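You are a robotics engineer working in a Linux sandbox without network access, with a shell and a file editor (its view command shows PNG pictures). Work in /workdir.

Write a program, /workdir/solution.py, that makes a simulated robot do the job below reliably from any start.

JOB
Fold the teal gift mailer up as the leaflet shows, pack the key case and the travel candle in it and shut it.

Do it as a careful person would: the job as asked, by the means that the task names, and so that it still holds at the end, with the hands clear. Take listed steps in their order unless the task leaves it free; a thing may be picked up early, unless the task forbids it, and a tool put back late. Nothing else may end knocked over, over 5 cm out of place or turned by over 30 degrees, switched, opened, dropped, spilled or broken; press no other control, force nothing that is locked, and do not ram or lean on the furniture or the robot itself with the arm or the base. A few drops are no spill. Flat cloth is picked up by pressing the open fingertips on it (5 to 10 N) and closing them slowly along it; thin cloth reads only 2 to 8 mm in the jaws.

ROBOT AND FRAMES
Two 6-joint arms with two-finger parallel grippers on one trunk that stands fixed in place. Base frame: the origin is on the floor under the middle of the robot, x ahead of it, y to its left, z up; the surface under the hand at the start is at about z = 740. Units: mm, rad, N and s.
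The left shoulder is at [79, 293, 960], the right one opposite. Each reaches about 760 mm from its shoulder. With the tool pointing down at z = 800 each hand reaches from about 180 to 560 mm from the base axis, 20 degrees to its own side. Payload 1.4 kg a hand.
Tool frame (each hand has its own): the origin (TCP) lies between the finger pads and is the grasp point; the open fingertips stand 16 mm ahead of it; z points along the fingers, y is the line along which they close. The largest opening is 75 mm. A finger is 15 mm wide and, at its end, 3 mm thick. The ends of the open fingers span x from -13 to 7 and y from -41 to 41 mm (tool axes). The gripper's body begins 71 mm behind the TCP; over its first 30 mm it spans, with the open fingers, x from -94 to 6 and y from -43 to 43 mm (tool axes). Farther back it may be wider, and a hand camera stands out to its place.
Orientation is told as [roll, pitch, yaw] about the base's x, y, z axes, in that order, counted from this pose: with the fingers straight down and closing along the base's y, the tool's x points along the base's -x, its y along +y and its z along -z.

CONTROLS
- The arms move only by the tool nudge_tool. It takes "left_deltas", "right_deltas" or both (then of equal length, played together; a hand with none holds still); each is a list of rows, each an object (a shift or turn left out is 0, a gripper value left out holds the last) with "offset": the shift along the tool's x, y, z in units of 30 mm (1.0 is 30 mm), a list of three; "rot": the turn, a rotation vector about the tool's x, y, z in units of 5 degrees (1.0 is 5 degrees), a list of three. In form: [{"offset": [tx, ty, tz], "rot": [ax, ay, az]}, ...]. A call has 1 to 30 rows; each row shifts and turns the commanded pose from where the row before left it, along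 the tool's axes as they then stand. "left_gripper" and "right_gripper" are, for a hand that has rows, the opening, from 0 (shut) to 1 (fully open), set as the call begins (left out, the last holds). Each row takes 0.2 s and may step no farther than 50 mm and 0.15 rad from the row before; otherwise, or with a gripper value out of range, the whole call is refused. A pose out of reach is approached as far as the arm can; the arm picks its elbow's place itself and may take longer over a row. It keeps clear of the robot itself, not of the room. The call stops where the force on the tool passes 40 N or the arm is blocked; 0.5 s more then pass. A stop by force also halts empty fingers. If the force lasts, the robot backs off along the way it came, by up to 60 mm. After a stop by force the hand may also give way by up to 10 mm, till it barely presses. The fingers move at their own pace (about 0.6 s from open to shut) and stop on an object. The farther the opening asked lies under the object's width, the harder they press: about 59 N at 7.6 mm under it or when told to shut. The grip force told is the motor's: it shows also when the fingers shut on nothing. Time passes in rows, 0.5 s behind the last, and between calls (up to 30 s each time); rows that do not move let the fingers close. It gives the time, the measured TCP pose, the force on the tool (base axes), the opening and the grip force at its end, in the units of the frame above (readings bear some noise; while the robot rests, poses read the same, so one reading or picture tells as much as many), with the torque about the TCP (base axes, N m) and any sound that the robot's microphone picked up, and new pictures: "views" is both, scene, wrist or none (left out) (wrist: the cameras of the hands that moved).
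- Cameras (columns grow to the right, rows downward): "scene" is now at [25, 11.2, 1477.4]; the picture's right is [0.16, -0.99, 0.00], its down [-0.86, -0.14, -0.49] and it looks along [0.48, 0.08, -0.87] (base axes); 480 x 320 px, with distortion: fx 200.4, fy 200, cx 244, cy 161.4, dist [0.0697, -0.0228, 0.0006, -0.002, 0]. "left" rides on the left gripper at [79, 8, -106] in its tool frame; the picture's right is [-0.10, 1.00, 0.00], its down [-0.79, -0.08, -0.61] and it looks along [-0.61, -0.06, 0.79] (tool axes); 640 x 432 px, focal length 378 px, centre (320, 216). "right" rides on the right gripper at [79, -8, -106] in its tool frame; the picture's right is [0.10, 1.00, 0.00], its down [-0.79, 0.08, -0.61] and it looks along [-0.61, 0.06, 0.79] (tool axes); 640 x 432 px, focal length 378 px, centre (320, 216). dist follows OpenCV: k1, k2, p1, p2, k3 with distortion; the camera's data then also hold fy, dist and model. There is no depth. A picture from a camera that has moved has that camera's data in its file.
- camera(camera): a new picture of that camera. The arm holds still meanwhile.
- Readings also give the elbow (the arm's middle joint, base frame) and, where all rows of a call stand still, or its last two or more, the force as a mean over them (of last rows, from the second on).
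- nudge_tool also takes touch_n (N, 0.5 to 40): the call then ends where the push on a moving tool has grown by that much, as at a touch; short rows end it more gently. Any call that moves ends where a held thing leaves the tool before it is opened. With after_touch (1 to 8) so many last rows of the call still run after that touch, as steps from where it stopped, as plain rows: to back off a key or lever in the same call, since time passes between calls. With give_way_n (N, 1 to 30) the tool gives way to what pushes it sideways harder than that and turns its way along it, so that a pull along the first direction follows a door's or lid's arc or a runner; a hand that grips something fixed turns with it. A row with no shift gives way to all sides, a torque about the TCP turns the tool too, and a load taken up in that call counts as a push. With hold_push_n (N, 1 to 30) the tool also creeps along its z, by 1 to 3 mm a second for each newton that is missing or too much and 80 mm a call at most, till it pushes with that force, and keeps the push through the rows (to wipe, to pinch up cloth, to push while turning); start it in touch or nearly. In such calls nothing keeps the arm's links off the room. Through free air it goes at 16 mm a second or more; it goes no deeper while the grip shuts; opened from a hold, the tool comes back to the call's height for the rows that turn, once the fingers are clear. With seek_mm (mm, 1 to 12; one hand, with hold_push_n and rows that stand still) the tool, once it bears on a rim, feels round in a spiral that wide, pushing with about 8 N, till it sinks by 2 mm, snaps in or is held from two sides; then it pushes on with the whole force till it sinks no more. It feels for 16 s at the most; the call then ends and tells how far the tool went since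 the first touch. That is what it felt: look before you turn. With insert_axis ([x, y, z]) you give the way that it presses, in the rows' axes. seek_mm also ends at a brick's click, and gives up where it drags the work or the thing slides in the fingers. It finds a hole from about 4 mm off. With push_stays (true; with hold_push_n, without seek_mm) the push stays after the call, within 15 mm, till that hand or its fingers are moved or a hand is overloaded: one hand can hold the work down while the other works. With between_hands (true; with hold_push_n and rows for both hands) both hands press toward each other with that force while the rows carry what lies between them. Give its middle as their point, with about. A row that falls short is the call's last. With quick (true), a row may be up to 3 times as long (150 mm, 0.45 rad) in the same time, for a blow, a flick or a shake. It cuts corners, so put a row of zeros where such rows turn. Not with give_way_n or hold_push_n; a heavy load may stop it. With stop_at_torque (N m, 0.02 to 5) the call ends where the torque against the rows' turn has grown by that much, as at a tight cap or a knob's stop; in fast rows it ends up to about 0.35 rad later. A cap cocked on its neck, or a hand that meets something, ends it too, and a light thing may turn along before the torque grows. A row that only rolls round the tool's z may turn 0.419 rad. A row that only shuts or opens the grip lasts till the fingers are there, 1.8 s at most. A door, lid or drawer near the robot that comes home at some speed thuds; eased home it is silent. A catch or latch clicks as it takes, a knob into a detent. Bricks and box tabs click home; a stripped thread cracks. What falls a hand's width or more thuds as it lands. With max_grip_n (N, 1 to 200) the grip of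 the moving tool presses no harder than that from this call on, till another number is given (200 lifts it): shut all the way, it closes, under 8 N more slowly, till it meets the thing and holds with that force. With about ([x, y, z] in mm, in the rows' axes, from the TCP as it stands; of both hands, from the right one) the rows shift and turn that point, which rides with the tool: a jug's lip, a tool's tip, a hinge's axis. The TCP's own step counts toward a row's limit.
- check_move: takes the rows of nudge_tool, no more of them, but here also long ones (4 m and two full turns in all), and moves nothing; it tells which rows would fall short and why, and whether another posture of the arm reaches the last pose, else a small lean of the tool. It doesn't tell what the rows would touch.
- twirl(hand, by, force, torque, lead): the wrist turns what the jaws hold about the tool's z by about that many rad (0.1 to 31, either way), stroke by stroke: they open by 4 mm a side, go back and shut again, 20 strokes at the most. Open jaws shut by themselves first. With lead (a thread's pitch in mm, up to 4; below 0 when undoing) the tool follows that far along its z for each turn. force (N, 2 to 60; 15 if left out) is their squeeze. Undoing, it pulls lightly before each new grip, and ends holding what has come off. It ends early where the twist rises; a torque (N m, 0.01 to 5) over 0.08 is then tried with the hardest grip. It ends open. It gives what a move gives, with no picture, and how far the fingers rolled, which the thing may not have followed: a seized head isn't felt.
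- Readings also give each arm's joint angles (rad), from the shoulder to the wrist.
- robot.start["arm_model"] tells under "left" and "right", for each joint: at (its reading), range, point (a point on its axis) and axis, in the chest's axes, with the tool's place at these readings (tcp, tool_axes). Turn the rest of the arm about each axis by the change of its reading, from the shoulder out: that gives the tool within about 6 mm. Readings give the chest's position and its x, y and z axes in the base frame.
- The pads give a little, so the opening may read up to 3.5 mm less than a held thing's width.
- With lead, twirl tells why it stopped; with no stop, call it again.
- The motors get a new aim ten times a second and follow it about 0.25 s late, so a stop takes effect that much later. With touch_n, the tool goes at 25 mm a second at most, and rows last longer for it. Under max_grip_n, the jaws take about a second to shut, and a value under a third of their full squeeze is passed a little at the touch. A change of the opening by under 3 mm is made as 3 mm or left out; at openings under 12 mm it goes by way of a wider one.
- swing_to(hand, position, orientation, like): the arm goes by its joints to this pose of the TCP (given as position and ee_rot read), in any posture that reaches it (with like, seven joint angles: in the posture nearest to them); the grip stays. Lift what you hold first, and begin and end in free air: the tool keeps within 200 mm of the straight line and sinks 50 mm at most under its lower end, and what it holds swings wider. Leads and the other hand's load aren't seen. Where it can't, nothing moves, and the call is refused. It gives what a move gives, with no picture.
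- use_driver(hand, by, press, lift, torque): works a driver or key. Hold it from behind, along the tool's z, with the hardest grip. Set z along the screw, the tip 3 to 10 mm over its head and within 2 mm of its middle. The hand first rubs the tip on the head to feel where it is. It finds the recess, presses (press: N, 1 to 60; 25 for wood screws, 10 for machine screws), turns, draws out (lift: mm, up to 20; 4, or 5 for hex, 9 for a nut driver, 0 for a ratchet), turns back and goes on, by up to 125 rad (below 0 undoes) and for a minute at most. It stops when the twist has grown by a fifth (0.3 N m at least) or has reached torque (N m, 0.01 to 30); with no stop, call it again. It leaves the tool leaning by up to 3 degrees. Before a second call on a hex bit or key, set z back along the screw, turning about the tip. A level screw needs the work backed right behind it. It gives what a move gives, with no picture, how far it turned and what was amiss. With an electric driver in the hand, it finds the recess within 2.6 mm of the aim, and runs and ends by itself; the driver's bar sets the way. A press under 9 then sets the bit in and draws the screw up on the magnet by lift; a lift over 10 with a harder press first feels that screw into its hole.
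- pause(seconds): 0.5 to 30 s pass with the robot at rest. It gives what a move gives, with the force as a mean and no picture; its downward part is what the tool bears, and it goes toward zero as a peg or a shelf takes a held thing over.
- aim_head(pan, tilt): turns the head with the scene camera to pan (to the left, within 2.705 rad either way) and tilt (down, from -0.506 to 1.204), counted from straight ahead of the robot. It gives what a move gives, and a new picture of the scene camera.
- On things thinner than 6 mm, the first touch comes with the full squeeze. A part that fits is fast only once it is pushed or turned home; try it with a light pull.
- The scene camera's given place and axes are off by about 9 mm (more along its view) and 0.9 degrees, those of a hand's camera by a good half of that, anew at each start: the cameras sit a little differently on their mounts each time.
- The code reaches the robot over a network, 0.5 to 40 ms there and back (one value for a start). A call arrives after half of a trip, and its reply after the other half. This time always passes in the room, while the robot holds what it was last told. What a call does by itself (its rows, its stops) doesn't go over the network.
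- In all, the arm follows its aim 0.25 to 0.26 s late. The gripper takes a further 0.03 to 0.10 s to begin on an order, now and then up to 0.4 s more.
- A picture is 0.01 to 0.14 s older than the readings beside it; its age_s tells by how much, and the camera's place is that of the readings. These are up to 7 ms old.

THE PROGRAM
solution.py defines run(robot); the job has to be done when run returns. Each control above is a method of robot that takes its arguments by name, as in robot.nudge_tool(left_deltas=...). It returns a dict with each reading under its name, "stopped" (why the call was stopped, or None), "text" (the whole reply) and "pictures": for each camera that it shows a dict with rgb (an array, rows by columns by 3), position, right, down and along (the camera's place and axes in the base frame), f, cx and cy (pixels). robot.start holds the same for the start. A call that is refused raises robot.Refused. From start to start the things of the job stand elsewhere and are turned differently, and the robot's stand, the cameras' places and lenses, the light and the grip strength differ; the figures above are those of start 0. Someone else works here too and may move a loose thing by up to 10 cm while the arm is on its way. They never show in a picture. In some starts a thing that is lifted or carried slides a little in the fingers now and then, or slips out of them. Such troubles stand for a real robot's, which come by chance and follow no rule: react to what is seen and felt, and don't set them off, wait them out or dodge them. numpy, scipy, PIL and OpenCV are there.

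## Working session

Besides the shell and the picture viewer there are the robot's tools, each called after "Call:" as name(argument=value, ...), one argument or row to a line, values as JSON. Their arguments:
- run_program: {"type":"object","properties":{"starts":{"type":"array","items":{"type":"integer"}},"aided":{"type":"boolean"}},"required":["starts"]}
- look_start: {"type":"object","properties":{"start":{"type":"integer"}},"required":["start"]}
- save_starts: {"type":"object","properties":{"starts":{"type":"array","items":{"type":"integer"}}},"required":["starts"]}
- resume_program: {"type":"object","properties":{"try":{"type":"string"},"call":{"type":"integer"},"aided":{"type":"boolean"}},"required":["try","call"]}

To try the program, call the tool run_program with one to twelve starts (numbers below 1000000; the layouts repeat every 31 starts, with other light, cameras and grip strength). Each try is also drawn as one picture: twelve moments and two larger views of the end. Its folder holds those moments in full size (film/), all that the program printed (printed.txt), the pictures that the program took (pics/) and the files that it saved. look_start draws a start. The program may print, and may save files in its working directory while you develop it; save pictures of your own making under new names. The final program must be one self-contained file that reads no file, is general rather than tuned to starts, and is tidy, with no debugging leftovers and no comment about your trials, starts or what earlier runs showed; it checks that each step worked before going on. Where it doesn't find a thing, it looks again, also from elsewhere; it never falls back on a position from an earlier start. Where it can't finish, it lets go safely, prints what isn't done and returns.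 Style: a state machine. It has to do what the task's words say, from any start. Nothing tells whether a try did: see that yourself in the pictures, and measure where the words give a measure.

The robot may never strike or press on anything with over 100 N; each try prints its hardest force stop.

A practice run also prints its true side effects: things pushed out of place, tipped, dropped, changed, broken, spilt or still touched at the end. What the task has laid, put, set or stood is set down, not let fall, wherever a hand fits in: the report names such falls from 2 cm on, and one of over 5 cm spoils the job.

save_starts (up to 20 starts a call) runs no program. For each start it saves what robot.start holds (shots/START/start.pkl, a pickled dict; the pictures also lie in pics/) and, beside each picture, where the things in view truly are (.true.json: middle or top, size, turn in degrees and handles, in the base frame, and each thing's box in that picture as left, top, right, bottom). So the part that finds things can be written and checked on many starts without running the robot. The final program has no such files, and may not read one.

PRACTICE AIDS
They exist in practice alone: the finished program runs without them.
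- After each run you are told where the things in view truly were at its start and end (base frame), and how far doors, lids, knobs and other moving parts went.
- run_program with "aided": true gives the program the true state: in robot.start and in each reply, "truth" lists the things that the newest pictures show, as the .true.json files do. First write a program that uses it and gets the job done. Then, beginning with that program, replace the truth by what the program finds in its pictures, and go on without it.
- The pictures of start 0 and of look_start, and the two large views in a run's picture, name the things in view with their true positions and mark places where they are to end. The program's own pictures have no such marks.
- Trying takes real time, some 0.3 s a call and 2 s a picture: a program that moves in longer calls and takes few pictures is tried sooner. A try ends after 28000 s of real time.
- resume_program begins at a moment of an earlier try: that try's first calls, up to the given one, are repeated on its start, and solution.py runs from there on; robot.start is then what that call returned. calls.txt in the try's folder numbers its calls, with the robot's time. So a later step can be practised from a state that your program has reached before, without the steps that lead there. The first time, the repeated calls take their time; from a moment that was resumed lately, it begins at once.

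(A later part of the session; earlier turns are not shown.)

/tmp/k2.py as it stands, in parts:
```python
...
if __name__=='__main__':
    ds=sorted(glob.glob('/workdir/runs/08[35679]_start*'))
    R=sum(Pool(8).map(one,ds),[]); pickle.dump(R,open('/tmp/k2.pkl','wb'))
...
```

```bash
cd /workdir && sed -i "s#ds=sorted(glob.glob('/workdir/runs/08\[35679\]_start\*'))#ds=[d[:-10] for d in sorted(glob.glob('/workdir/runs/08[12379]_start*/trace.txt'))]#; s/Pool(8)/Pool(2)/" /tmp/k2.py && time python3 /tmp/k2.py
```

```text
277
082_start23 297 key case [438. 254.] old 10 0.82 new 10 0.82 false 0.43
083_start35 24 key case [356.  83.] old 7 0.84 new 7 0.84 false 0.48
083_start35 40 key case [391. 371.] old 7 0.87 new 7 0.87 false 0.43
083_start35 272 key case [391. 371.] old 3 0.86 new 3 0.86 false 0.44
083_start36 23 travel candle [ 504. -325.] old 12 0.70 new 12 0.70 false 0.43
083_start36 24 key case [609. 182.] old 8 0.80 new 8 0.80 false 0.49
083_start36 42 key case [609. 182.] old 8 0.82 new 8 0.82 false 0.48
083_start36 56 travel candle [ 395. -392.] old 12 0.78 new 12 0.78 false 0.43
083_start36 57 key case [396. 372.] old 7 0.86 new 7 0.86 false 0.48
083_start36 256 travel candle [ 395. -392.] old 9 0.78 new 9 0.78 false 0.43
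083_start36 275 travel candle [ 404. -324.] old 9 0.75 new 9 0.75 false 0.43
083_start36 302 key case [396. 372.] old 7 0.86 new 7 0.86 false 0.49
083_start37 23 travel candle [ 593. -232.] old 12 0.78 new 12 0.78 false 0.47
083_start37 24 key case [345. 346.] old 3 0.81 new 3 0.81 false 0.46
083_start37 39 travel candle [ 395. -396.] old 12 0.84 new 12 0.84 false 0.46
083_start37 40 key case [345. 346.] old 3 0.83 new 3 0.83 false 0.50
083_start37 234 travel candle [ 395. -396.] old 9 0.84 new 9 0.84 false 0.44
083_start37 261 key case [345. 346.] old 7 0.84 new 7 0.84 false 0.47
083_start38 24 key case [541. 363.] old 9 0.76 new 9 0.76 false 0.44
083_start46 24 key case [366. 387.] old 10 0.85 new 10 0.85 false 0.45
083_start46 39 key case [366. 387.] old 9 0.86 new 9 0.86 false 0.42
083_start47 39 key case [450. 391.] old 2 0.80 new 2 0.80 false 0.44
083_start47 273 key case [450. 391.] old 1 0.80 new 1 0.80 false 0.44
083_start47 288 key case [450. 391.] old 1 0.80 new 1 0.80 false 0.43
083_start48 24 key case [428. 391.] old 6 0.82 new 6 0.82 false 0.45
083_start48 345 key case [428. 391.] old 7 0.84 new 7 0.84 false 0.46
083_start49 24 key case [341. 361.] old 7 0.81 new 7 0.81 false 0.56
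083_start49 41 key case [341. 361.] old 7 0.82 new 7 0.82 false 0.61
083_start49 272 key case [341. 361.] old 9 0.80 new 9 0.80 false 0.63
083_start54 24 key case [422. 293.] old 11 0.81 new 11 0.81 false 0.52
083_start60 24 key case [272. 291.] old 11 0.81 new 11 0.81 false 0.54
083_start60 39 key case [272. 291.] old 10 0.82 new 10 0.82 false 0.53
083_start60 266 key case [272. 291.] old 8 0.80 new 8 0.80 false 0.54
083_start60 284 key case [386. 379.] old 10 0.77 new 10 0.77 false 0.53
087_start45 25 key case [483. 328.] old 7 0.81 new 7 0.81 false 0.47
087_start45 40 key case [483. 328.] old 7 0.81 new 7 0.81 false 0.47
087_start45 261 key case [483. 328.] old 7 0.81 new 7 0.81 false 0.46
087_start50 24 travel candle [ 213. -180.] old 5 0.70 new 5 0.70 false 0.53
087_start50 25 key case [350. 156.] old 8 0.78 new 8 0.78 false 0.50
087_start50 81 travel candle [390. 378.] old 9 0.73 new 9 0.73 false 0.47
087_start50 82 key case [350. 156.] old 7 0.80 new 8 0.80 false 0.48
087_start50 97 travel candle [390. 378.] old 9 0.74 new 9 0.74 false 0.44
087_start50 98 key case [379. 313.] old 935 0.50 new 8 0.62 false 0.54
087_start50 102 key case [379. 313.] old 330 0.52 new 9 0.61 false 0.52
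087_start50 321 key case [379. 311.] old 7 0.75 new 7 0.75 false 0.44
087_start51 25 key case [422. 357.] old 13 0.81 new 13 0.81 false 0.43
087_start51 40 travel candle [ 411. -430.] old 11 0.77 new 11 0.77 false 0.43
087_start51 41 key case [422. 357.] old 12 0.80 new 12 0.80 false 0.47
087_start58 25 key case [492. 348.] old 9 0.81 new 9 0.81 false 0.46
087_start58 42 travel candle [ 405. -390.] old 3 0.83 new 3 0.83 false 0.43
087_start58 43 key case [492. 348.] old 9 0.76 new 9 0.76 false 0.49
087_start58 250 travel candle [ 405. -390.] old 3 0.82 new 2 0.83 false 0.43
087_start58 266 travel candle [ 334. -439.] old 1 0.85 new 1 0.85 false 0.44
087_start58 291 key case [492. 348.] old 9 0.81 new 9 0.81 false 0.50
087_start61 25 key case [438. 314.] old 7 0.86 new 7 0.86 false 0.57
087_start61 41 key case [438. 314.] old 7 0.84 new 7 0.84 false 0.58
087_start61 286 key case [438. 314.] old 9 0.86 new 9 0.86 false 0.59
087_start66 25 key case [356.  83.] old 10 0.85 new 10 0.85 false 0.44
087_start68 45 travel candle [ 593. -232.] old 17 0.80 new 17 0.80 false 0.51
087_start68 46 key case [345. 346.] old 7 0.83 new 7 0.83 false 0.45
087_start68 63 travel candle [ 390. -399.] old 17 0.85 new 17 0.85 false 0.51
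087_start68 64 key case [345. 346.] old 6 0.83 new 6 0.83 false 0.42
087_start68 258 travel candle [ 390. -399.] old 15 0.85 new 15 0.85 false 0.49
087_start79 25 key case [428. 391.] old 4 0.82 new 4 0.82 false 0.43
087_start79 60 key case [428. 391.] old 4 0.83 new 4 0.83 false 0.42
087_start79 293 key case [428. 391.] old 2 0.82 new 2 0.82 false 0.45
087_start91 25 key case [272. 291.] old 2 0.82 new 2 0.82 false 0.43
087_start91 39 key case [272. 291.] old 2 0.82 new 2 0.82 false 0.48
087_start91 54 key case [272. 291.] old 2 0.81 new 2 0.81 false 0.51
087_start91 283 key case [272. 291.] old 1 0.82 new 1 0.82 false 0.54
087_start91 301 key case [397. 377.] old 1 0.81 new 1 0.81 false 0.49
089_start31 25 key case [432. 386.] old 10 0.82 new 10 0.82 false 0.45
089_start34 25 key case [475. 291.] old 5 0.82 new 5 0.82 false 0.55
089_start34 42 key case [475. 291.] old 5 0.83 new 5 0.83 false 0.50
089_start34 370 key case [475. 291.] old 2 0.84 new 2 0.84 false 0.54
089_start42 25 key case [496. 262.] old 8 0.76 new 8 0.76 false 0.58
089_start42 40 key case [496. 262.] old 7 0.76 new 7 0.76 false 0.49
089_start42 58 key case [399. 368.] old 577 0.47 new 8 0.70 false 0.49
089_start42 62 key case [399. 368.] old 577 0.47 new 8 0.69 false 0.48
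089_start42 66 key case [399. 368.] old 214 0.49 new 8 0.71 false 0.50
089_start42 70 key case [399. 368.] old 9 0.86 new 9 0.86 false 0.49
089_start42 326 key case [399. 368.] old 572 0.44 new 8 0.69 false 0.49
089_start42 330 key case [399. 368.] old 569 0.46 new 8 0.69 false 0.54
089_start42 334 key case [399. 368.] old 572 0.53 new 7 0.71 false 0.48
089_start42 339 key case [399. 368.] old 573 0.47 new 7 0.68 false 0.56
089_start42 343 key case [399. 368.] old 571 0.47 new 8 0.68 false 0.48
089_start42 347 key case [399. 368.] old 574 0.51 new 7 0.70 false 0.50
089_start42 352 key case [399. 368.] old 572 0.46 new 8 0.69 false 0.54
089_start42 356 key case [399. 368.] old 569 0.48 new 8 0.69 false 0.55
089_start42 360 key case [399. 368.] old 570 0.51 new 8 0.71 false 0.49
089_start42 365 key case [399. 368.] old 574 0.45 new 8 0.70 false 0.49
089_start42 369 key case [399. 368.] old 572 0.46 new 8 0.70 false 0.55
089_start42 373 key case [399. 368.] old 572 0.49 new 7 0.69 false 0.50
089_start42 377 key case [399. 368.] old 9 0.82 new 9 0.82 false 0.45
089_start58 25 key case [492. 348.] old 9 0.81 new 9 0.81 false 0.46
089_start58 40 travel candle [ 417. -391.] old 2 0.82 new 2 0.82 false 0.44
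089_start58 41 key case [492. 348.] old 9 0.79 new 9 0.79 false 0.49
089_start58 244 travel candle [ 417. -391.] old 3 0.82 new 3 0.82 false 0.44
089_start58 271 key case [492. 348.] old 8 0.81 new 8 0.81 false 0.49
089_start61 25 key case [438. 314.] old 7 0.85 new 7 0.85 false 0.56
089_start61 43 key case [438. 314.] old 8 0.85 new 8 0.85 false 0.59
089_start61 266 key case [438. 314.] old 8 0.85 new 8 0.85 false 0.61
089_start66 25 key case [356.  83.] old 11 0.85 new 11 0.85 false 0.44
089_start66 281 key case [390. 366.] old 4 0.86 new 4 0.86 false 0.42
089_start67 25 key case [609. 182.] old 7 0.63 new 7 0.63 false 0.46
089_start67 43 key case [609. 182.] old 7 0.60 new 7 0.60 false 0.46
089_start67 59 key case [392. 368.] old 6 0.79 new 6 0.79 false 0.47
089_start67 321 key case [392. 368.] old 671 0.48 new 7 0.76 false 0.47
089_start67 325 key case [392. 368.] old 7 0.78 new 7 0.78 false 0.47
089_start69 41 key case [541. 363.] old 4 0.81 new 4 0.81 false 0.45
089_start69 268 key case [541. 363.] old 7 0.82 new 7 0.82 false 0.46
089_start85 41 key case [422. 293.] old 14 0.74 new 14 0.74 false 0.44
[ 213. -498.] [692. 431.]
real	1m49.283s
user	3m9.397s
sys	0m3.391s
```

```bash
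cd /workdir && for r in 083 087 089; do for d in runs/${r}_start*; do [ -f $d/trace.txt ] && echo -n "$(basename $d) " && awk '/^== .* front_wall/{f=1;n++} /^== .* back_wall/{f=0} f&&n==1&&/ (half|over|free) /' $d/trace.txt | sed 's/|.*//; s/^[0-9]* [0-9]*s //; s/ba=.*//' | tr '\n' ' ' ; echo; done; done; grep -n "def raise_front" -A26 dev_084/lib_job.py | grep -n "polar\|crease_m"; grep -n "on_wall(angle" -A3 runs/087_start45/solution.py runs/083_start35/solution.py | head -12
```

```text
083_start35 half fr=33  over [-42.8  22.8  30. ] fr=136 feL=-2 feR=-2  free fr=81  
083_start36 half fr=35  over [-44.4  23.4  31.1] fr=137 feL=-4 feR=-4  free fr=82  
083_start37 half fr=34  over [-42.6  21.5  32.3] fr=136 feL=-3 feR=-3  free fr=82  
083_start38 half fr=35  over [-44.9  21.8  31.8] fr=137 feL=-3 feR=-3  free fr=82  
083_start41 half fr=34  over [-42.3  21.5  29.7] fr=137 feL=-4 feR=-4  free fr=82  
083_start44 half fr=36  over [-43.7  19.9  32.5] fr=137 feL=-4 feR=-4  free fr=83  
083_start46 half fr=36  over [-41.7  21.4  33.3] fr=136 feL=-3 feR=-3  free fr=82  
083_start47 half fr=36  over [-45.6  21.4  31.5] fr=138 feL=-5 feR=-5  free fr=83  
083_start48 half fr=35  over [-42.4  19.9  32.6] fr=136 feL=-2 feR=-2  free fr=82  
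083_start49 half fr=36  over [-44.5  21.2  31.9] fr=137 feL=-3 feR=-3  free fr=82  
083_start54 half fr=32  over [-46.7  23.2  30.3] fr=137 feL=-4 feR=-4  free fr=82  
083_start60 half fr=38  over [-44.1  19.9  32.8] fr=137 feL=-4 feR=-4  free fr=82  
087_start32 half fr=36  over [-42.1  20.7  32.3] fr=136 feL=-3 feR=-3  free fr=81  
087_start39 half fr=33  over [-44.   26.6  28. ] fr=135  free fr=81  
087_start45 half fr=37  over [-41.4  22.4  29.8] fr=136 feL=-3 feR=-3  free fr=82  
087_start50 half fr=36  over [-40.1  18.2  34.4] fr=136 feL=-3 feR=-3  free fr=82  
087_start51 half fr=37  over [-41.7  22.8  30.8] fr=136 feL=-3 feR=-3  free fr=82  
087_start58 half fr=36  over [-42.8  22.5  30.5] fr=135 feR=-2  free fr=81  
087_start61 half fr=32  over [-42.5  23.2  28.1] fr=133  free fr=80  
087_start66 half fr=34  over [-43.7  24.4  28.1] fr=134  free fr=80  
087_start68 half fr=36  over [-44.5  23.4  29.6] fr=137 feL=-4 feR=-4  free fr=82  
087_start72 half fr=35  over [-42.6  23.6  29.7] fr=136 feL=-2 feR=-2  free fr=82  
087_start79 half fr=34  over [-44.1  25.1  28.4] fr=136 feL=-2 feR=-2  free fr=81  
087_start91 half fr=36  over [-44.1  23.   30.8] fr=137 feL=-3 feR=-3  free fr=82  
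089_start31 half fr=36  over [-43.6  22.6  29. ] fr=135  free fr=81  
089_start33 half fr=36  over [-42.9  22.2  30.5] fr=137 feL=-4 feR=-4  free fr=82  
089_start34 half fr=38  over [-41.2  17.9  36. ] fr=136 feL=-3 feR=-3  free fr=82  
089_start39 half fr=34  over [-42.9  23.5  31.7] fr=136 feL=-3 feR=-3  free fr=79  
089_start42 half fr=36  over [-44.4  24.8  28.5] fr=136 feL=-3 feR=-3  free fr=82  
089_start58 half fr=33  over [-44.9  26.4  27.1] fr=134  free fr=80  
089_start61 half fr=35  over [-43.9  23.   28.8] fr=137 feL=-4 feR=-4  free fr=82  
089_start66 half fr=33  over [-40.8  23.9  29.2] fr=136 feL=-2 feR=-2  free fr=82  
089_start67 half fr=35  over [-42.8  27.5  28.9] fr=136 feL=-2 feR=-2  free fr=82  
089_start69 half fr=34  over [-43.6  26.2  27.2] fr=136 feL=-2 feR=-2  free fr=82  
089_start72 half fr=34  over [-37.1  21.1  32.1] fr=136 feL=-3 feR=-3  free fr=82  
089_start85 half fr=35  over [-44.8  30.8  30.3] fr=120  free fr=71  
10:126-            return site.goal(u, *(polar(46, angle) + (51.5, 1.3)), 0, 15, 42, (0, opening / 2), tangent(angle, push))
13:129-            return arm.path().to(*(on_wall(a, crease_moment(a, 170) / 46) for a in np.arange(start, end + 1, 8)), step=9)
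runs/087_start45/solution.py:1352:        def on_wall(angle, push=0.0):
runs/087_start45/solution.py-1353-            w, z = polar(np.interp(angle, (60, 100), (46, 43)), angle) + (51.5, 1.3)
runs/087_start45/solution.py-1354-            return site.goal(u, w, z, 0, 15, 42, (0, opening / 2), tangent(angle, push))
runs/087_start45/solution.py-1355-
--
runs/083_start35/solution.py:1267:        def on_wall(angle, push=0.0):
runs/083_start35/solution.py-1268-            return site.goal(u, *(polar(46, angle) + (51.5, 1.3)), 0, 15, 42, (0, opening / 2), tangent(angle, push))
runs/083_start35/solution.py-1269-
runs/083_start35/solution.py-1270-        def sweep(start, end):
```

```bash
cd /workdir && sed -n 1,187p dev/lib_geom.py
```

```text
"""Folds the gift mailer as its leaflet shows, packs the travel candle and the key case in it and shuts it.

The flat blank is found with the scene camera and serves as a target for calibrating both arms and all cameras.
From then on a model of the mailer's panels is fitted to a picture after each fold, which checks that fold and
tells the hands where the next one is. The order of the work is the state machine at the end of this file.
"""
import re
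from collections import Counter, namedtuple

import numpy as np
import cv2
from scipy.ndimage import map_coordinates
from scipy.optimize import least_squares
from scipy.spatial.transform import Rotation

# ---------------------------------------------------------------- geometry
# Lengths are in mm and angles in degrees, joint angles of the arms in rad.

TABLE = 740.0
SIDE = {'left': 1, 'right': -1}
DOWN = np.diag([-1.0, 1.0, -1.0])


def vec(*a):
    return np.array(a, float)


def unit(v):
    return v / (np.linalg.norm(v, axis=-1, keepdims=True) + 1e-12)


def turn(v):
    """Rotation matrix of a rotation vector in degrees."""
    return cv2.Rodrigues(np.radians(np.asarray(v, float)))[0]


def turn_of(R):
    """Rotation vector in degrees of a rotation matrix."""
    return np.degrees(Rotation.from_matrix(R).as_rotvec())


def rot_x(a):
    return turn((a, 0, 0))


def rot_y(a):
    return turn((0, a, 0))


def rot_z(a):
    return turn((0, 0, a))


def wrap(a, period=360.0):
    return (a + period / 2) % period - period / 2


def blend(a, b, t):
    """The pose (and push, if any) that lies the share t of the way from a to b."""
    return (a[0] + (b[0] - a[0]) * t, a[1] @ turn(turn_of(a[1].T @ b[1]) * t),
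            *(x + (y - x) * t for x, y in zip(a[2:], b[2:])))


def polar(r, a):
    return vec(r * np.cos(np.radians(a)), r * np.sin(np.radians(a)))


# ---------------------------------------------------------------- arm kinematics

JOINT_LOW = vec(-2.583, -1.535, 0.45, -1.535, 0.035, -2.059)
JOINT_HIGH = vec(3.019, 2.059, 3.054, 1.535, 3.106, 2.059)


def arm_ik(hand, p, R):
    """The joint angles at which the tool reads this pose."""
    s = SIDE[hand]
    wrist = p - 44 * R[:, 0] - 166.3 * R[:, 2] - vec(60, 300 * s, 960)
    swing = np.arctan2(wrist[1], wrist[0])
    out = vec(np.cos(swing), np.sin(swing), 0)
    z = R[:, 2]
    lean = np.arcsin(np.clip(z[1] * out[0] - z[0] * out[1], -1, 1))
    pitch = np.arctan2(-z[2], z @ out)
    r, e = wrist @ out - 20 - 74 * np.cos(pitch), wrist[2] + 74 * np.sin(pitch)
    upper, fore, d = 264.0, np.hypot(245, 60), np.hypot(r, e)
    d = min(d, upper + fore - 0.01)
    q2 = np.pi / 2 - np.arctan2(e, r) - np.arccos((upper ** 2 + d ** 2 - fore ** 2) / (2 * upper * d))
    q3 = np.pi - np.arccos((upper ** 2 + fore ** 2 - d ** 2) / (2 * upper * fore)) + np.arctan2(60, 245)
    x0 = -np.sin(pitch) * out - vec(0, 0, np.cos(pitch))
    roll = np.arctan2(np.cross(x0, R[:, 0]) @ z, x0 @ R[:, 0])
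    return vec(-s * swing, q2, q3, pitch - q2 - q3 + np.pi / 2, np.pi / 2 + s * lean, -s * roll)


def arm_chain(hand, q, longer=(0, 0, 0)):
    """Shoulder, elbow, wrist, wrist centre and the tool pose at these joint angles."""
    s, a = SIDE[hand], np.degrees(q)
    R = rot_z(-s * a[0])
    shoulder = vec(60, 300 * s, 960) + 20 * R[:, 0]
    R = R @ rot_y(a[1])
    elbow = shoulder + (264 + longer[0]) * R[:, 2]
    R = R @ rot_y(a[2] - 90)
    wrist = elbow + R @ vec(245 + longer[1], 0, 60)
    R = R @ rot_y(a[3] - 90)
    centre = wrist - (74 + longer[2]) * R[:, 2]
    R = R @ rot_x(s * (a[4] - 90)) @ rot_z(s * a[5]) @ DOWN
    return shoulder, elbow, wrist, centre, (centre + R @ vec(44, 0, 166.3), R)


# What separates the read pose from the true one: joint offsets, flex under gravity, link lengths,
# shift and tilt of the arm's foot, shift and turn of the hand. Usual values and their spread:
ERROR_MEAN = np.r_[np.zeros(6), 0.4, -0.5, 1.1, np.zeros(14)]
ERROR_SPREAD = np.r_[0.7, 0.8, 1.0, 2.0, 1.5, 4.0, 0.4, 0.8, 0.4, 1, 1, 0.5, 5, 4, 3, 0.4, 0.4, 0.8, 0.8, 1.2, 0.5, 0.5, 0.3]
BACKLASH = np.radians([0.13, 0.04, 0.03, 0.07, 0.08, 0.05])


def true_pose(hand, q, way, err):
    """The tool's true pose at the read joint angles q, which were reached going this way."""
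    q = q + np.radians(err[:6]) - BACKLASH * way
    fore = q[1] + q[2] - np.pi / 2
    load = np.cumsum([0.25 * np.cos(fore + q[3]), 0.6 * np.cos(fore), 0.9 * np.sin(q[1])])
    q[1:4] += np.radians(err[6:9] * vec(load[2], load[1], 4 * load[0]))
    p, R = arm_chain(hand, q, err[9:12])[-1]
    foot, tilt = vec(60, 300 * SIDE[hand], 960), turn((err[15], err[16], 0))
    return foot + tilt @ (p + R @ err[17:20] - foot) + err[12:15], tilt @ R @ turn(err[20:23])


# ---------------------------------------------------------------- the hand

TIP = 14.6      # how far the fingertips stand ahead of the TCP
FINGER_EDGE = np.array([(8.7, 20.2, -48.8), (8.6, 19.1, -46), (8.7, 6.1, -14.9), (6.5, 2.5, TIP),
                        (6.5, 0, TIP), (-6.7, 0, TIP), (-34, 0, -25)])
HAND_CORNERS = np.array([(x, y, z) for x in (-94, 9) for y in (-43, 43) for z in (-49, -101)] + [(0, 0, TIP)])
MOUNT_AXES = {'left': np.array([[-0.0973, -0.7871, -0.6091], [0.9953, -0.0769, -0.0597], [0, -0.612, 0.7909]]),
              'right': np.array([[0.0973, -0.7871, -0.6091], [0.9953, 0.0769, 0.0597], [0, -0.612, 0.7909]])}


# ---------------------------------------------------------------- the mailer
# Its frame: origin on the table under the middle of the floor, x to its right wall, y to its lid.

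CARD = 2.6


def mirrored(half):
    return half + [(-x, y) for x, y in half[::-1] if x]


def make_panels():
    """name: (parent, a point of the crease, its axis, outline). The outlines lie in the flat blank."""
    notch = [(10.5 * np.sin(a), -110 + 10.5 * np.cos(a)) for a in np.radians([0, 30, 60, 90])]
    corner = [(49.9 + 22 * np.cos(a), 240.4 + 22 * np.sin(a)) for a in np.radians([0, 22, 45, 68, 90])]
    panels = {
        'floor': (None, (0, 0), (1, 0), mirrored([(88.2, -51.5), (88.2, 51.5)])),
        'front': ('floor', (0, -51.5), (-1, 0), mirrored(notch + [(85, -110), (85, -51.5)])),
        'back': ('floor', (0, 51.5), (1, 0), mirrored([(85, 51.5), (85, 110.4)])),
        'lid': ('back', (0, 110.4), (1, 0), mirrored([(76.9, 110.4), (76.9, 210.3)])),
        'tuck': ('lid', (0, 210.3), (1, 0), mirrored([(71.9, 210.3)] + corner))}
    ear = [(85, 54.8), (128.5, 54.8), (131.8, 58), (131.8, 92.3), (107, 106.6), (85, 108.1)]
    wing = [(76.9, 113), (84, 113.8), (92, 117.2), (104, 126), (114, 137), (126.3, 155), (126.3, 185.7), (76.9, 203.3)]
    for s in (1, -1):
        for name, parent, x, outline in (
                ('outer', 'floor', 88.2, [(88.2, -52.6), (147.4, -52.6), (147.4, 52.6), (88.2, 52.6)]),
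                ('top', ('outer', s), 147.4, [(147.4, -48.6), (154.1, -48.3), (154.1, 48.3), (147.4, 48.6)]),
                ('inner', ('top', s), 154.1, [(154.1, -48.3), (210.4, -45.5), (210.4, 45.5), (154.1, 48.3)]),
                ('front ear', 'front', 85, [(x, -y) for x, y in ear[::-1]]),
                ('back ear', 'back', 85, ear),
                ('wing', 'lid', 76.9, wing)):
            panels[name, s] = (parent, (s * x, 0), (0, -s), [(s * a, b) for a, b in outline[::s]])
    return {n: (parent, vec(*at, CARD / 2), vec(*axis, 0), np.array(outline, float))
            for n, (parent, at, axis, outline) in panels.items()}


PANELS = make_panels()
CREASES = list(PANELS)[1:]


def panel_frames(angles):
    """For each panel the turn and shift that take it from the flat blank to its folded place."""
    frames = {'floor': (np.eye(3), np.zeros(3))}
    for name in CREASES:
        parent, at, axis, _ = PANELS[name]
        (R, t), fold = frames[parent], turn(axis * angles[name])
        frames[name] = R @ fold, t + R @ (at - fold @ at)
    return frames


def box_frame(place):
    """Origin and axes of the mailer at the place (x, y, yaw)."""
    return vec(place[0], place[1], TABLE), rot_z(place[2])
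```

```bash
cd /workdir && cat /tmp/r7.py; python3 /tmp/r7.py 2>&1 | cut -c1-260 | tail -40
```

```text
exec(open('/workdir/dev/dry.py').read())
import glob
def rowsof(e,h):
    rows=e['kw'].get(h+'_deltas');p,R=e['arms'][h]['sent'];out=[(p,R)]
    for r in rows[::-1]:
        R=R@turn(vec(*r['rot'])*5).T;p=p-R@vec(*r['offset'])*30;out.append((p,R))
    return out[::-1]
ok=[];tip=lambda g:g[0]+TIP*g[1][:,2]
for R_ in ('083','085','087','089'):
  for d in sorted(glob.glob(f'/workdir/runs/{R_}_start*')):
    L,P=pickle.load(open(d+'/log.pkl','rb'));T=open(d+'/trace.txt').read().split('\n');st=[(int(t.split()[1]),t.split()[2]) for t in T if t.startswith('==')]
    for e in L:
        if e['name']!='nudge_tool':continue
        why=e['reply'].get('stopped') or '';state=[s for n,s in st if n<e['n']][-1]
        for h in SIDE:
            if h+'_deltas' not in e['kw']:continue
            W=rowsof(e,h);Q=np.array([arm_ik(h,*g) for g in W]);D=np.abs(np.diff(Q,axis=0))
            if 'blocked' in why and h in why:
                k=int(re.search(r'row (\d+)',why)[1]);r=e['reply'];rd=vec(*r[h+'_position']),Rotation.from_euler('xyz',r[h+'_ee_rot']).as_matrix()@DOWN
                print(d[14:],e['n'],state,h,f'row {k}/{len(D)} maxstep {D.max():.2f} j{D.max(0).argmax()+1} at {D.max(1).argmax()+1} off',tip(rd)-tip(W[k]),'dq',np.round(arm_ik(h,*rd)-Q[k],2).tolist(),why[why.index('blocked'):][:45])
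            else:ok.append((D.max(),state,h,d[14:],e['n'],len(D)-D.max(1).argmax()))
a=np.array([o[0] for o in ok]);print(len(a),[(t,int((a>t).sum())) for t in (0.15,0.2,0.25,0.3,0.35,0.4,0.5)])
for o in sorted(ok,reverse=True)[:12]:print(o)
083_start35 43 line_up right row 13/13 maxstep 0.23 j3 at 6 off [91.7 -6.3 41.2] dq [-0.03, -0.08, -0.04, -0.23, -0.01, -0.01] blocked (hand on something outside); the comm
085_start103 181 right_wall right row 3/3 maxstep 0.02 j4 at 1 off [27.4 16.7 31.4] dq [-0.02, -0.08, -0.01, -0.04, -0.01, 0.05] blocked; the commanded pose is now the measur
087_start66 427 shut right row 14/14 maxstep 0.17 j3 at 5 off [ -2.6   6.2 -12.1] dq [0.01, 0.0, 0.05, -0.03, 0.0, 0.02] blocked; the commanded pose is now the measur
089_start34 172 right_wall right row 3/3 maxstep 0.01 j4 at 3 off [26.2 21.4 30.5] dq [-0.02, -0.08, -0.01, -0.05, -0.03, 0.04] blocked; the commanded pose is now the measur
089_start34 208 right_wall right row 6/6 maxstep 0.04 j2 at 1 off [21.1 23.6 24.3] dq [-0.03, -0.07, -0.0, -0.05, -0.09, 0.06] blocked; the commanded pose is now the measur
089_start34 240 right_wall right row 3/3 maxstep 0.01 j5 at 1 off [28.5 22.1 30.9] dq [-0.03, -0.08, -0.01, -0.06, -0.05, 0.05] blocked; the commanded pose is now the measur
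089_start42 249 left_wall left row 3/3 maxstep 0.01 j4 at 3 off [ 30.2 -25.   32.8] dq [-0.03, -0.09, -0.01, -0.08, -0.04, 0.05] blocked; the commanded pose is now the measur
089_start66 373 shut right row 8/8 maxstep 0.41 j3 at 5 off [-2.1  2.8  0.9] dq [0.01, -0.03, 0.05, -0.05, -0.0, -0.01] blocked; the commanded pose is now the measur
089_start66 401 shut right row 8/8 maxstep 0.40 j3 at 5 off [1.3 2.8 1.3] dq [0.01, -0.02, 0.03, -0.04, -0.01, -0.0] blocked; the commanded pose is now the measur
089_start67 192 right_wall right row 6/6 maxstep 0.04 j2 at 1 off [20.2 10.8 22.1] dq [-0.01, -0.06, 0.0, -0.04, 0.0, 0.05] blocked; the commanded pose is now the measur
14586 [(0.15, 2309), (0.2, 839), (0.25, 276), (0.3, 91), (0.35, 19), (0.4, 7), (0.5, 0)]
(np.float64(0.4846147583633842), 'shut', 'right', '087_start72', 432, np.int64(4))
(np.float64(0.47374531851417423), 'shut', 'right', '087_start72', 416, np.int64(4))
(np.float64(0.45370896221699386), 'survey', 'left', '087_start51', 14, np.int64(14))
(np.float64(0.41335537852855886), 'shut', 'right', '089_start66', 357, np.int64(2))
(np.float64(0.41260675286790205), 'shut', 'left', '087_start66', 426, np.int64(19))
(np.float64(0.40805235785735006), 'shut', 'left', '087_start72', 389, np.int64(18))
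(np.float64(0.40309230679925134), 'shut', 'right', '089_start66', 385, np.int64(5))
(np.float64(0.3986111903886749), 'shut', 'right', '087_start66', 408, np.int64(2))
(np.float64(0.38368373863333183), 'line_up', 'right', '087_start45', 42, np.int64(2))
(np.float64(0.37744730667472615), 'line_up', 'left', '089_start66', 68, np.int64(13))
(np.float64(0.3742197241734422), 'line_up', 'left', '087_start50', 114, np.int64(10))
(np.float64(0.37129609368485683), 'shut', 'right', '089_start67', 422, np.int64(4))
```

```bash
cd /workdir && cat /tmp/r6.py; grep -n "^== .* shut" -A22 runs/089_start66/trace.txt | cut -c1-210 | head -75
```

```text
exec(open('/workdir/dev/dry.py').read())
L,P=pickle.load(open(f'/workdir/runs/{sys.argv[1]}/log.pkl','rb'));h=sys.argv[2]
def rowsof(e,h):
    rows=e['kw'].get(h+'_deltas');p,R=e['arms'][h]['sent'];out=[(p,R)]
    for r in rows[::-1]:
        R=R@turn(vec(*r['rot'])*5).T;p=p-R@vec(*r['offset'])*30;out.append((p,R))
    return out[::-1]
tip=lambda g:g[0]+TIP*g[1][:,2]
for e in L:
    if e['n'] in map(int,sys.argv[3:]):
        r=e['reply'];rd=vec(*r[h+'_position']),Rotation.from_euler('xyz',r[h+'_ee_rot']).as_matrix()@DOWN
        print(e['n'],e['name'],r.get('stopped'),'read',tip(rd),'F',r[h+'_contact_force'],'q',np.round(arm_ik(h,*rd),2).tolist())
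        if r.get('stopped') and h+'_deltas' in e['kw']:
            for g in rowsof(e,h):print('     ',tip(g),np.round(arm_ik(h,*g),2).tolist())
            print(e['arms'][h]['err'])
183:== 356 shut
184-360 675s over tuck [  8.4   9.4 201.2] fr=90 ba=90 tu=55 tL=93 iL=86 beL=89 wL=94 oR=90 tR=93 iR=86 wR=96 | [395.3  18.  -90.1] 
185-361 676s down 3 56 [ 13.    9.  182.6] [ 12.7 181.7] fr=90 ba=90 li=2 tu=59 tL=93 iL=86 beL=89 wL=94 oR=90 tR=93 iR=86 wR=96 | [395.3  18.  -90.1] 
186-362 678s down 6 75 [  2.9  10.1 169.3] [  1.8 167.1] ba=90 li=6 tu=73 oL=90 tL=93 iL=86 beL=89 wL=94 oR=90 tR=93 iR=86 wR=96 | [395.4  18.1 -90.2] 
187-363 679s down 8 92 [ -6.4  11.  151.1] [ -2.  153.5] ba=90 li=6 tu=97 oL=90 tL=93 iL=86 beL=89 wL=94 oR=90 tR=93 iR=86 wR=96 | [395.4  18.1 -90.2] 
188-364 680s down 9 108 [ -7.1  11.5 137.9] [ -0.4 141.9] ba=91 li=9 tu=110 oL=90 tL=93 iL=86 beL=89 wL=94 oR=90 tR=93 iR=86 wR=96 | [395.4  18.1 -90.2] 
189-365 681s beak 11.00 [ 27.8  11.5 130.1] [ 38.3 135. ] 38.40 [ 63.7 106.4  35.1] fr=90 ba=91 li=16 tu=122 oL=90 tL=93 iL=86 wL=94 oR=90 tR=93 iR=86 wR=96 | [393.8  18.4 -89.9] 
190-366 683s beak 20.50 [ 21.5  12.2 127.4] [ 26.1 131.7] 38.40 [65.3 71.3 36.7] fr=90 ba=91 li=19 tu=128 oL=90 tL=93 iL=86 wL=94 oR=90 tR=93 iR=86 wR=96 | [390.8  22.  -89.2] 
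191-367 684s beak 30.00 [ 12.2  12.7 122.8] [ 14.7 126.6] 38.40 [59.5 36.2 39.9] fr=90 ba=91 li=25 tu=133 oL=90 tL=93 iL=86 wL=94 oR=90 tR=93 iR=86 wR=96 | [386.8  24.  -89.2] 
192-368 685s beak 39.50 [  3.3  13.  113.5] [  4.2 119.6] 38.40 [56.4 22.  40.4] fr=90 ba=91 li=35 tu=135 oL=90 tL=93 iL=86 wL=94 oR=90 tR=93 iR=86 wR=96 | [385.8  25.2 -89.2] 
193-369 687s beak 49.00 [ -4.4  14.  104.2] [ -4.9 111. ] 38.60 [56.4 22.  40.7] fr=90 ba=91 li=46 tu=136 oL=90 tL=93 iL=86 wL=94 oR=90 tR=93 iR=86 wR=96 | [385.8  25.6 -89.3] 
194-370 688s beak 58.50 [-11.6  13.3  94.9] [-12.5 101. ] 38.40 [56.4 21.8 40.7] fr=90 ba=91 li=56 tu=136 oL=90 tL=93 iL=86 wL=94 oR=90 tR=93 iR=86 wR=96 | [385.8  25.6 -89.3] 
195-371 689s beak 68.00 [-14.   13.8  88.6] [-18.4  89.8] 38.40 [56.4 21.7 40.8] fr=90 ba=91 li=61 tu=136 oL=90 tL=93 iL=86 wL=94 oR=90 tR=93 iR=86 wR=96 | [386.2  25.6 -89.3] 
196-372 692s tuck let go [-12.6  12.9  89.8] fr=90 ba=91 li=62 tu=120 oL=90 tL=93 iL=86 wL=94 oR=90 tR=93 iR=86 wR=96 | [385.6  25.4 -89.1] 
197-FAIL 373 stopped in row 8 (right hand): the arm was blocked; the commanded pose is now the measured one
198:== 381 shut
199-382 708s fit [389.7  28.5 -87.7] 0.88 44 103 tL=93 wL=94 | [385.  26. -88.] 
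200-384 711s side view {'lid': 36, 'tuck': 80} 0.95 fr=90 li=35 tu=80 tL=93 iL=86 wL=94 oR=90 tR=93 iR=86 wR=96 | [385.2  26.  -88. ] 
201-388 718s over tuck [-62.2  10.7 131.5] fr=90 li=34 tu=80 tL=93 iL=86 wL=94 oR=90 tR=93 iR=86 wR=96 | [380.3  26.1 -88.9] 
202-389 719s down 36 80 [-44.3   9.3 126.6] [-43.7 124.7] fr=90 li=36 tu=82 tL=93 iL=86 wL=94 oR=90 tR=93 iR=86 wR=96 | [380.3  26.1 -88.9] 
203-390 720s down 39 80 [-46.3   9.6 121.3] [-47.  119.6] fr=90 li=37 tu=87 tL=93 iL=86 wL=94 oR=90 tR=93 iR=86 wR=96 | [380.3  26.1 -88.9] 
204-391 721s down 41 92 [-47.   14.8 104.2] [-44.2 109.3] fr=90 li=38 tu=102 tL=93 iL=86 wL=94 oR=90 tR=93 iR=86 wR=96 | [380.3  26.1 -88.9] 
205-392 722s down 42 108 [-40.6  16.9  92.5] [-36.5 100.4] fr=90 li=41 tu=113 tL=93 iL=86 wL=94 oR=90 tR=93 iR=86 wR=96 | [380.7  26.5 -89.8] 
206-393 724s beak 44.00 [ -6.7  16.8 101.1] [ -0.3 115.7] 38.40 [59.6 17.7 44.8] fr=90 li=54 tu=123 tL=93 iL=86 wL=94 oR=90 tR=93 iR=86 wR=96 | [380.8  27.1 -89.9] 
207-394 724s beak 48.00 [-9.7 17.1 97.6] [ -4. 112.] 38.40 [59.5 17.7 44.8] fr=90 li=58 tu=123 tL=93 iL=86 wL=94 oR=90 tR=93 iR=86 wR=96 | [380.8  27.1 -89.9] 
208-395 725s beak 52.00 [-11.6  17.3  94.1] [ -7.5 108. ] 38.40 [59.5 17.7 44.8] fr=90 li=61 tu=123 tL=93 iL=86 wL=94 oR=90 tR=93 iR=86 wR=96 | [380.8  27.1 -89.9] 
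209-396 726s beak 56.00 [-14.2  17.2  89.9] [-10.7 103.7] 38.10 [59.5 17.7 44.8] fr=90 li=65 tu=123 tL=93 iL=86 wL=94 oR=90 tR=93 iR=86 wR=96 | [380.8  27.1 -89.9] 
210-397 727s beak 60.00 [-16.1  17.3  88.3] [-13.6  99.3] 38.10 [59.5 17.6 44.8] fr=90 li=66 tu=124 tL=93 iL=86 wL=94 oR=90 tR=93 iR=86 wR=96 | [381.2  27.  -90.1] 
211-398 728s beak 64.00 [-15.6  16.7  89.7] [-16.1  94.6] 38.10 [60.  17.5 44.3] fr=90 li=65 tu=127 tL=93 iL=86 wL=94 oR=90 tR=93 iR=86 wR=96 | [381.9  26.2 -90.7] 
212-399 729s beak 68.00 [-14.6  15.8  89.5] [-18.4  89.8] 38.10 [60.2 17.3 44.3] fr=90 li=64 tu=128 tL=93 iL=86 wL=94 oR=90 tR=93 iR=86 wR=96 | [382.3  26.1 -90.9] 
213-400 732s tuck let go [-20.5  17.2  78.1] fr=89 li=76 tu=100 tL=93 iL=86 wL=94 oR=90 tR=93 iR=86 wR=96 | [379.7  26.6 -90.3] 
214-FAIL 401 stopped in row 8 (right hand): the arm was blocked; the commanded pose is now the measured one
215:== 409 shut
216-410 747s fit [384.6  29.  -90.3] 0.92 123 103 oL=90 tL=93 wL=94 | [378.9  26.4 -90.8] 
217-412 751s side view {'lid': 66, 'tuck': 113} 0.92 fr=89 li=65 tu=105 oL=90 tL=93 iL=86 wL=94 oR=90 tR=93 iR=86 wR=96 | [379.1  26.3 -90.7] 
218-414 758s shut [-19.8   8.8  65.5] fr=91 li=85 tu=60 oL=90 tL=93 iL=86 wL=94 oR=90 tR=93 iR=86 wR=96 | [379.9  26.3 -90.7] 
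219-415 769s pressed [-19.8   9.3  65. ] fr=91 li=85 tu=58 oL=90 tL=93 iL=86 wL=94 oR=90 tR=93 iR=86 wR=96 | [379.9  26.3 -90.7] 
220-418 774s fit [385.1  30.8 -89.9] 0.91 128 oL=90 tL=93 wL=94 | [379.9  26.4 -90.8] 
221-420 778s side view {'lid': 54, 'tuck': 64} 0.95 fr=91 li=52 tu=65 oL=90 tL=93 iL=86 wL=94 oR=90 tR=93 iR=86 wR=96 | [379.9  26.3 -90.7] 
222-FAIL 421 the lid is not shut
223:== 423 shut
224-424 783s fit [385.   30.7 -89.9] 0.92 123 59 oL=90 tL=93 wL=94 | [379.9  26.4 -90.8] 
225-426 787s side view {'lid': 54, 'tuck': 64} 0.95 fr=91 li=52 tu=65 oL=90 tL=93 iL=86 wL=94 oR=90 tR=93 iR=86 wR=96 | [379.9  26.3 -90.7] 
226-430 794s over tuck [-81.7   8.9 109. ] fr=91 li=52 tu=65 oL=90 tL=93 iL=86 wL=94 oR=90 tR=93 iR=86 wR=96 | [379.9  26.3 -90.7] 
227-431 795s down 54 64 [-66.1   8.4 103. ] [-65.2 101.3] fr=91 li=52 tu=67 oL=90 tL=93 iL=86 wL=94 oR=90 tR=93 iR=86 wR=96 | [379.9  26.3 -90.7] 
228-432 796s down 57 75 [-64.7   9.6  89. ] [-62.9  88.8] fr=91 li=54 tu=80 oL=90 tL=93 iL=86 wL=94 oR=90 tR=93 iR=86 wR=96 | [379.9  26.3 -90.7] 
229-433 798s down 59 92 [-54.6  15.8  74.4] [-54.7  77.3] fr=91 li=58 tu=94 oL=90 tL=93 iL=86 wL=94 oR=90 tR=93 iR=86 wR=96 | [381.1  26.2 -91.2] 
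230-434 798s down 60 108 [-46.1  20.4  63.8] [-44.6  71.3] fr=91 li=58 tu=105 oL=90 tL=93 iL=86 wL=94 oR=90 tR=93 iR=86 wR=96 | [382.1  26.9 -92.5] 
231-435 799s beak 56.00 [-15.   18.3  90.4] [-10.7 103.7] 38.10 [60.8 15.7 50. ] fr=91 li=67 tu=113 oL=90 tL=93 iL=86 wL=94 oR=90 tR=93 iR=86 wR=96 | [382.6  27.1 -93. ] 
232-436 800s beak 58.00 [-16.1  18.2  90.6] [-12.2 101.5] 38.10 [60.9 15.6 50. ] fr=91 li=67 tu=113 oL=90 tL=93 iL=86 wL=94 oR=90 tR=93 iR=86 wR=96 | [382.6  27.1 -93. ] 
233-437 801s beak 60.00 [-16.2  17.5  90.9] [-13.6  99.3] 37.80 [61.  15.7 50. ] fr=91 li=66 tu=116 oL=90 tL=93 iL=86 wL=94 oR=90 tR=93 iR=86 wR=96 | [382.6  27.1 -93. ] 
234-438 802s beak 62.00 [-15.9  17.2  91.4] [-14.9  97. ] 37.80 [61.1 15.6 49.9] fr=91 li=66 tu=118 oL=90 tL=93 iL=86 wL=94 oR=90 tR=93 iR=86 wR=96 | [382.6  27.1 -93. ] 
235-439 802s beak 64.00 [-14.5  16.8  91.4] [-16.1  94.6] 38.10 [61.1 15.6 49.9] fr=91 li=66 tu=119 oL=90 tL=93 iL=86 wL=94 oR=90 tR=93 iR=86 wR=96 | [382.6  27.1 -93. ] 
236-440 803s beak 66.00 [-14.5  15.9  91.4] [-17.3  92.3] 37.80 [61.2 15.6 49.9] fr=91 li=66 tu=121 oL=90 tL=93 iL=86 wL=94 oR=90 tR=93 iR=86 wR=96 | [382.6  27.1 -93. ] 
237-441 804s beak 68.00 [-14.5  15.8  91.4] [-18.4  89.8] 37.80 [61.2 15.6 49.9] fr=91 li=66 tu=121 oL=90 tL=93 iL=86 wL=94 oR=90 tR=93 iR=86 wR=96 | [382.6  27.1 -93. ] 
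238-442 806s tuck let go [-26.3  15.8  76.2] fr=89 li=80 tu=98 oL=90 tL=93 iL=86 wL=94 oR=90 tR=93 iR=86 wR=96 | [374.4  27.9 -90.2] 
239-444 811s shut [-30.   13.9  58.4] fr=89 li=92 tu=88 oL=90 tL=93 iL=86 wL=94 oR=90 tR=93 iR=86 wR=96 | [374.4  27.9 -90.2] 
240-445 821s pressed [-29.9  14.2  58.4] fr=89 li=92 tu=88 oL=90 tL=93 iL=86 wL=94 oR=90 tR=93 iR=86 wR=96 | [374.4  27.9 -90.2] 
241-448 827s fit [379.1  30.3 -89.6] 0.93 142 oL=90 tL=93 | [374.2  27.9 -90.4] 
242-450 830s side view {'lid': 90, 'tuck': 89} 0.92 fr=89 li=92 tL=93 iL=86 oR=90 tR=93 iR=86 | [374.2  28.  -90.1] 
```

```bash
cd /workdir && awk '/^== .* right_wall/{f=1} /^== .* left_wall/{f=0} f' runs/089_start34/trace.txt | sed 's/|.*//; s/oL=[0-9]* //; s/feL=[0-9]* //; s/beL=[0-9]* //' | cut -c1-150 | grep -v "lid\|fit\|open\|away\|nudged\|free\|pinched"
```

```text
== 138 right_wall
145 341s under [-25.  201.1  15.1] fr=80 ba=70 oR=7 tR=4 iR=4 feR=89 beR=84 
146 344s upright fr=80 ba=70 oR=76 tR=7 iR=6 feR=89 beR=84 
147 346s let go fr=80 ba=70 oR=34 feR=89 beR=84 
158 370s upright ba=88 oR=89 tR=5 iR=4 feR=89 beR=89 
159 372s rolled [-14.5  46.1  92.6] fr=82 ba=89 oR=90 tR=46 iR=14 feR=90 beR=90 
160 373s rolled [-14.2  43.   59.6] fr=82 ba=89 oR=84 tR=86 iR=18 feR=90 beR=89 
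161 374s down [-14.6  44.1  47.6] fr=83 ba=89 oR=86 tR=77 iR=41 feR=92 beR=89 
162 376s closing [-12.2  44.4  36. ] 48.30 fr=83 ba=88 oR=88 tR=87 iR=42 feR=89 beR=89 
163 377s closing [-10.8  50.   26.4] 41.80 fr=84 ba=89 oR=90 tR=90 iR=52 feR=90 beR=89 
164 378s closing [-10.1  58.   24. ] 32.00 fr=84 ba=89 oR=89 tR=92 iR=60 feR=90 beR=89 
166 380s closing [-9.5 71.7 25.9] 17.00 fr=82 ba=89 oR=89 tR=75 iR=95 feR=89 beR=89 
167 382s roll 7 [-6.4 73.5 27.2] 17.70 fr=82 ba=89 oR=90 tR=74 iR=97 feR=90 beR=90 
169 385s roll 11 [-6.7 76.8 25.8] 16.70 fr=82 ba=89 oR=90 tR=70 iR=106 feR=91 beR=92 
170 386s roll 14 [-7.2 78.3 24.4] 16.70 fr=82 ba=89 oR=90 tR=69 iR=109 feR=90 beR=91 
171 388s roll 17 [-7.3 79.4 22.1] 16.70 fr=82 ba=89 oR=90 tR=77 iR=104 feR=90 beR=90 
attempt 172 stopped in row 3 (right hand): the arm was blocked; the commanded pose is now the measured one
172 390s roll 20 [-1.7 68.8 26.9] 14.30 fr=82 ba=89 li=2 wL=3 oR=90 tR=67 iR=113 feR=90 beR=90 
173 391s out fr=82 ba=88 li=2 oR=52 tR=50 iR=61 feR=86 beR=85 
FAIL 179 the side wall's tab is not in its slot
== 185 right_wall
194 430s upright again [-7.4 89.7 53.1] fr=82 ba=88 li=2 oR=90 iR=61 feR=90 beR=90 
195 431s narrowed [-10.2  85.3  51.3] fr=82 ba=87 li=4 wL=2 oR=90 iR=61 feR=90 beR=90 
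196 433s down [-7.7 42.1 49.9] fr=82 ba=87 li=4 wL=2 oR=83 iR=66 feR=89 beR=89 
197 434s closing [-9.5 43.7 37.7] 47.30 fr=82 ba=87 li=4 wL=2 oR=85 iR=79 feR=88 beR=89 
198 435s closing [-13.5  51.3  22.8] 42.20 fr=82 ba=87 li=4 wL=2 oR=88 iR=83 feR=89 beR=89 
199 436s closing [-11.6  56.6  21.4] 32.30 fr=82 ba=87 li=4 wL=2 oR=88 iR=87 feR=89 beR=89 
200 438s closing [-9.3 71.3 26.4] 17.30 fr=82 ba=88 li=4 oR=89 iR=98 feR=89 beR=89 
201 440s roll 7 [-6.4 73.2 27.3] 17.30 fr=82 ba=88 li=3 oR=90 iR=99 feR=90 beR=90 
202 441s roll 11 [-6.7 75.2 25.2] 17.30 fr=82 ba=87 li=3 oR=90 iR=106 feR=90 beR=90 
203 442s roll 14 [-6.8 76.4 23.8] 17.70 fr=82 ba=87 li=3 oR=90 iR=108 feR=90 beR=90 
204 443s roll 17 [-6.8 78.  22.2] 17.70 fr=82 ba=87 li=3 oR=90 iR=106 feR=90 beR=90 
205 445s roll 20 [-6.7 78.7 21.3] 18.70 fr=82 ba=87 li=3 oR=90 iR=103 feR=90 beR=90 
207 448s roll 12 [-19.7  77.4  13.3] 18.00 fr=82 ba=87 li=4 oR=90 iR=106 feR=90 beR=90 
attempt 208 stopped in row 6 (right hand): the arm was blocked; the commanded pose is now the measured one
208 451s roll 19 [-12.9  68.9  14.7] 17.70 fr=81 ba=88 li=4 wL=2 oR=90 iR=107 feR=90 beR=90 
209 453s out fr=80 ba=88 li=3 oR=52 iR=63 feR=86 beR=85 
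FAIL 215 the side wall's tab is not in its slot
== 221 right_wall
229 490s upright again [-8.5 90.1 53.1] fr=82 ba=88 li=2 oR=90 iR=63 feR=90 beR=90 
230 491s narrowed [-11.4  86.5  51.9] fr=82 ba=87 li=3 wL=2 oR=90 iR=63 feR=90 beR=90 
231 493s down [-7.7 43.  49.3] fr=82 ba=87 li=3 wL=2 oR=84 iR=67 feR=89 beR=89 
232 495s closing [-10.6  44.5  34.8] 47.30 fr=82 ba=87 li=3 wL=2 oR=85 iR=82 feR=88 beR=89 
233 496s closing [-13.   50.5  23.7] 41.80 fr=82 ba=87 li=3 wL=2 oR=87 iR=84 feR=89 beR=89 
234 497s closing [-11.3  57.8  21.9] 32.00 fr=82 ba=87 li=3 wL=2 oR=88 iR=87 feR=89 beR=89 
235 498s closing [-9.3 72.9 24.8] 15.60 fr=82 ba=88 li=3 oR=89 iR=100 feR=89 beR=89 
236 500s roll 7 [-5.8 74.6 26.3] 16.30 fr=82 ba=88 li=3 oR=90 iR=102 feR=90 beR=90 
237 501s roll 11 [-6.  77.2 24.4] 16.00 fr=82 ba=88 li=2 oR=90 iR=108 feR=90 beR=90 
238 502s roll 14 [-6.2 79.1 22.1] 16.30 fr=82 ba=88 li=2 oR=90 iR=105 feR=90 beR=90 
239 504s roll 17 [-6.3 79.3 21. ] 16.70 fr=82 ba=88 li=2 oR=90 iR=105 feR=90 beR=90 
attempt 240 stopped in row 3 (right hand): the arm was blocked; the commanded pose is now the measured one
240 506s roll 20 [-0.2 70.7 25.9] 13.90 fr=82 ba=88 li=4 wL=2 oR=90 iR=114 feR=90 beR=90 
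241 508s out fr=82 ba=88 li=3 oR=52 iR=64 feR=86 beR=85 
FAIL 247 the side wall's tab is not in its slot
== 253 right_wall
263 546s upright again [-8.3 90.3 52.4] fr=82 ba=89 li=2 oR=90 iR=64 feR=90 beR=90 
264 547s narrowed [-11.5  86.8  51.1] fr=82 ba=88 li=3 wL=2 oR=90 iR=64 feR=90 beR=90 
265 550s down [-8.2 42.8 48.8] fr=82 ba=88 li=3 wL=2 oR=83 iR=68 feR=89 beR=89 
266 551s closing [-11.1  44.3  35.2] 47.30 fr=82 ba=88 li=3 wL=2 oR=85 iR=83 feR=88 beR=89 
267 552s closing [-13.5  49.3  24.6] 42.20 fr=82 ba=88 li=3 wL=2 oR=87 iR=84 feR=89 beR=89 
268 553s closing [-12.   57.2  22.7] 32.00 fr=82 ba=88 li=3 oR=88 iR=88 feR=89 beR=89 
269 554s closing [-9.3 71.7 25. ] 17.30 fr=82 ba=89 li=3 oR=89 iR=99 feR=89 beR=89 
270 557s roll 7 [-6.2 74.5 26.3] 16.70 fr=82 ba=89 li=3 oR=90 iR=104 feR=89 beR=90 
271 558s roll 11 [-6.8 75.6 24.8] 17.30 fr=82 ba=89 li=3 oR=90 iR=105 feR=90 beR=90 
272 559s roll 14 [-7.1 77.1 23.5] 17.30 fr=82 ba=89 li=3 oR=90 iR=108 feR=90 beR=90 
273 560s roll 17 [-7.  78.4 21.5] 17.70 fr=82 ba=89 li=3 oR=90 iR=106 feR=90 beR=90 
274 562s roll 20 [-7.  78.9 21. ] 19.00 fr=82 ba=89 li=3 oR=90 iR=103 feR=90 beR=90 
276 565s roll 12 [-11.3  76.2  16. ] 16.30 fr=82 ba=89 li=3 oR=90 iR=103 feR=90 beR=90 
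277 566s roll 19 [-12.2  79.5  12.8] 18.70 fr=82 ba=89 li=3 oR=90 iR=102 feR=90 beR=90 
278 568s out fr=81 ba=89 li=3 oR=90 iR=102 feR=90 beR=90 
287 581s pressed 8 [-13.6  78.8  62.2] fr=82 ba=89 oR=90 tR=79 iR=101 feR=90 beR=89 
   SOUND 288 heard: click
288 582s pressed 15 [-14.3  78.9  61. ] fr=82 ba=89 oR=90 tR=81 iR=98 feR=90 beR=89 
289 583s last press [-14.9  79.   59.3] fr=82 ba=89 oR=90 tR=85 iR=94 feR=90 beR=89 
```

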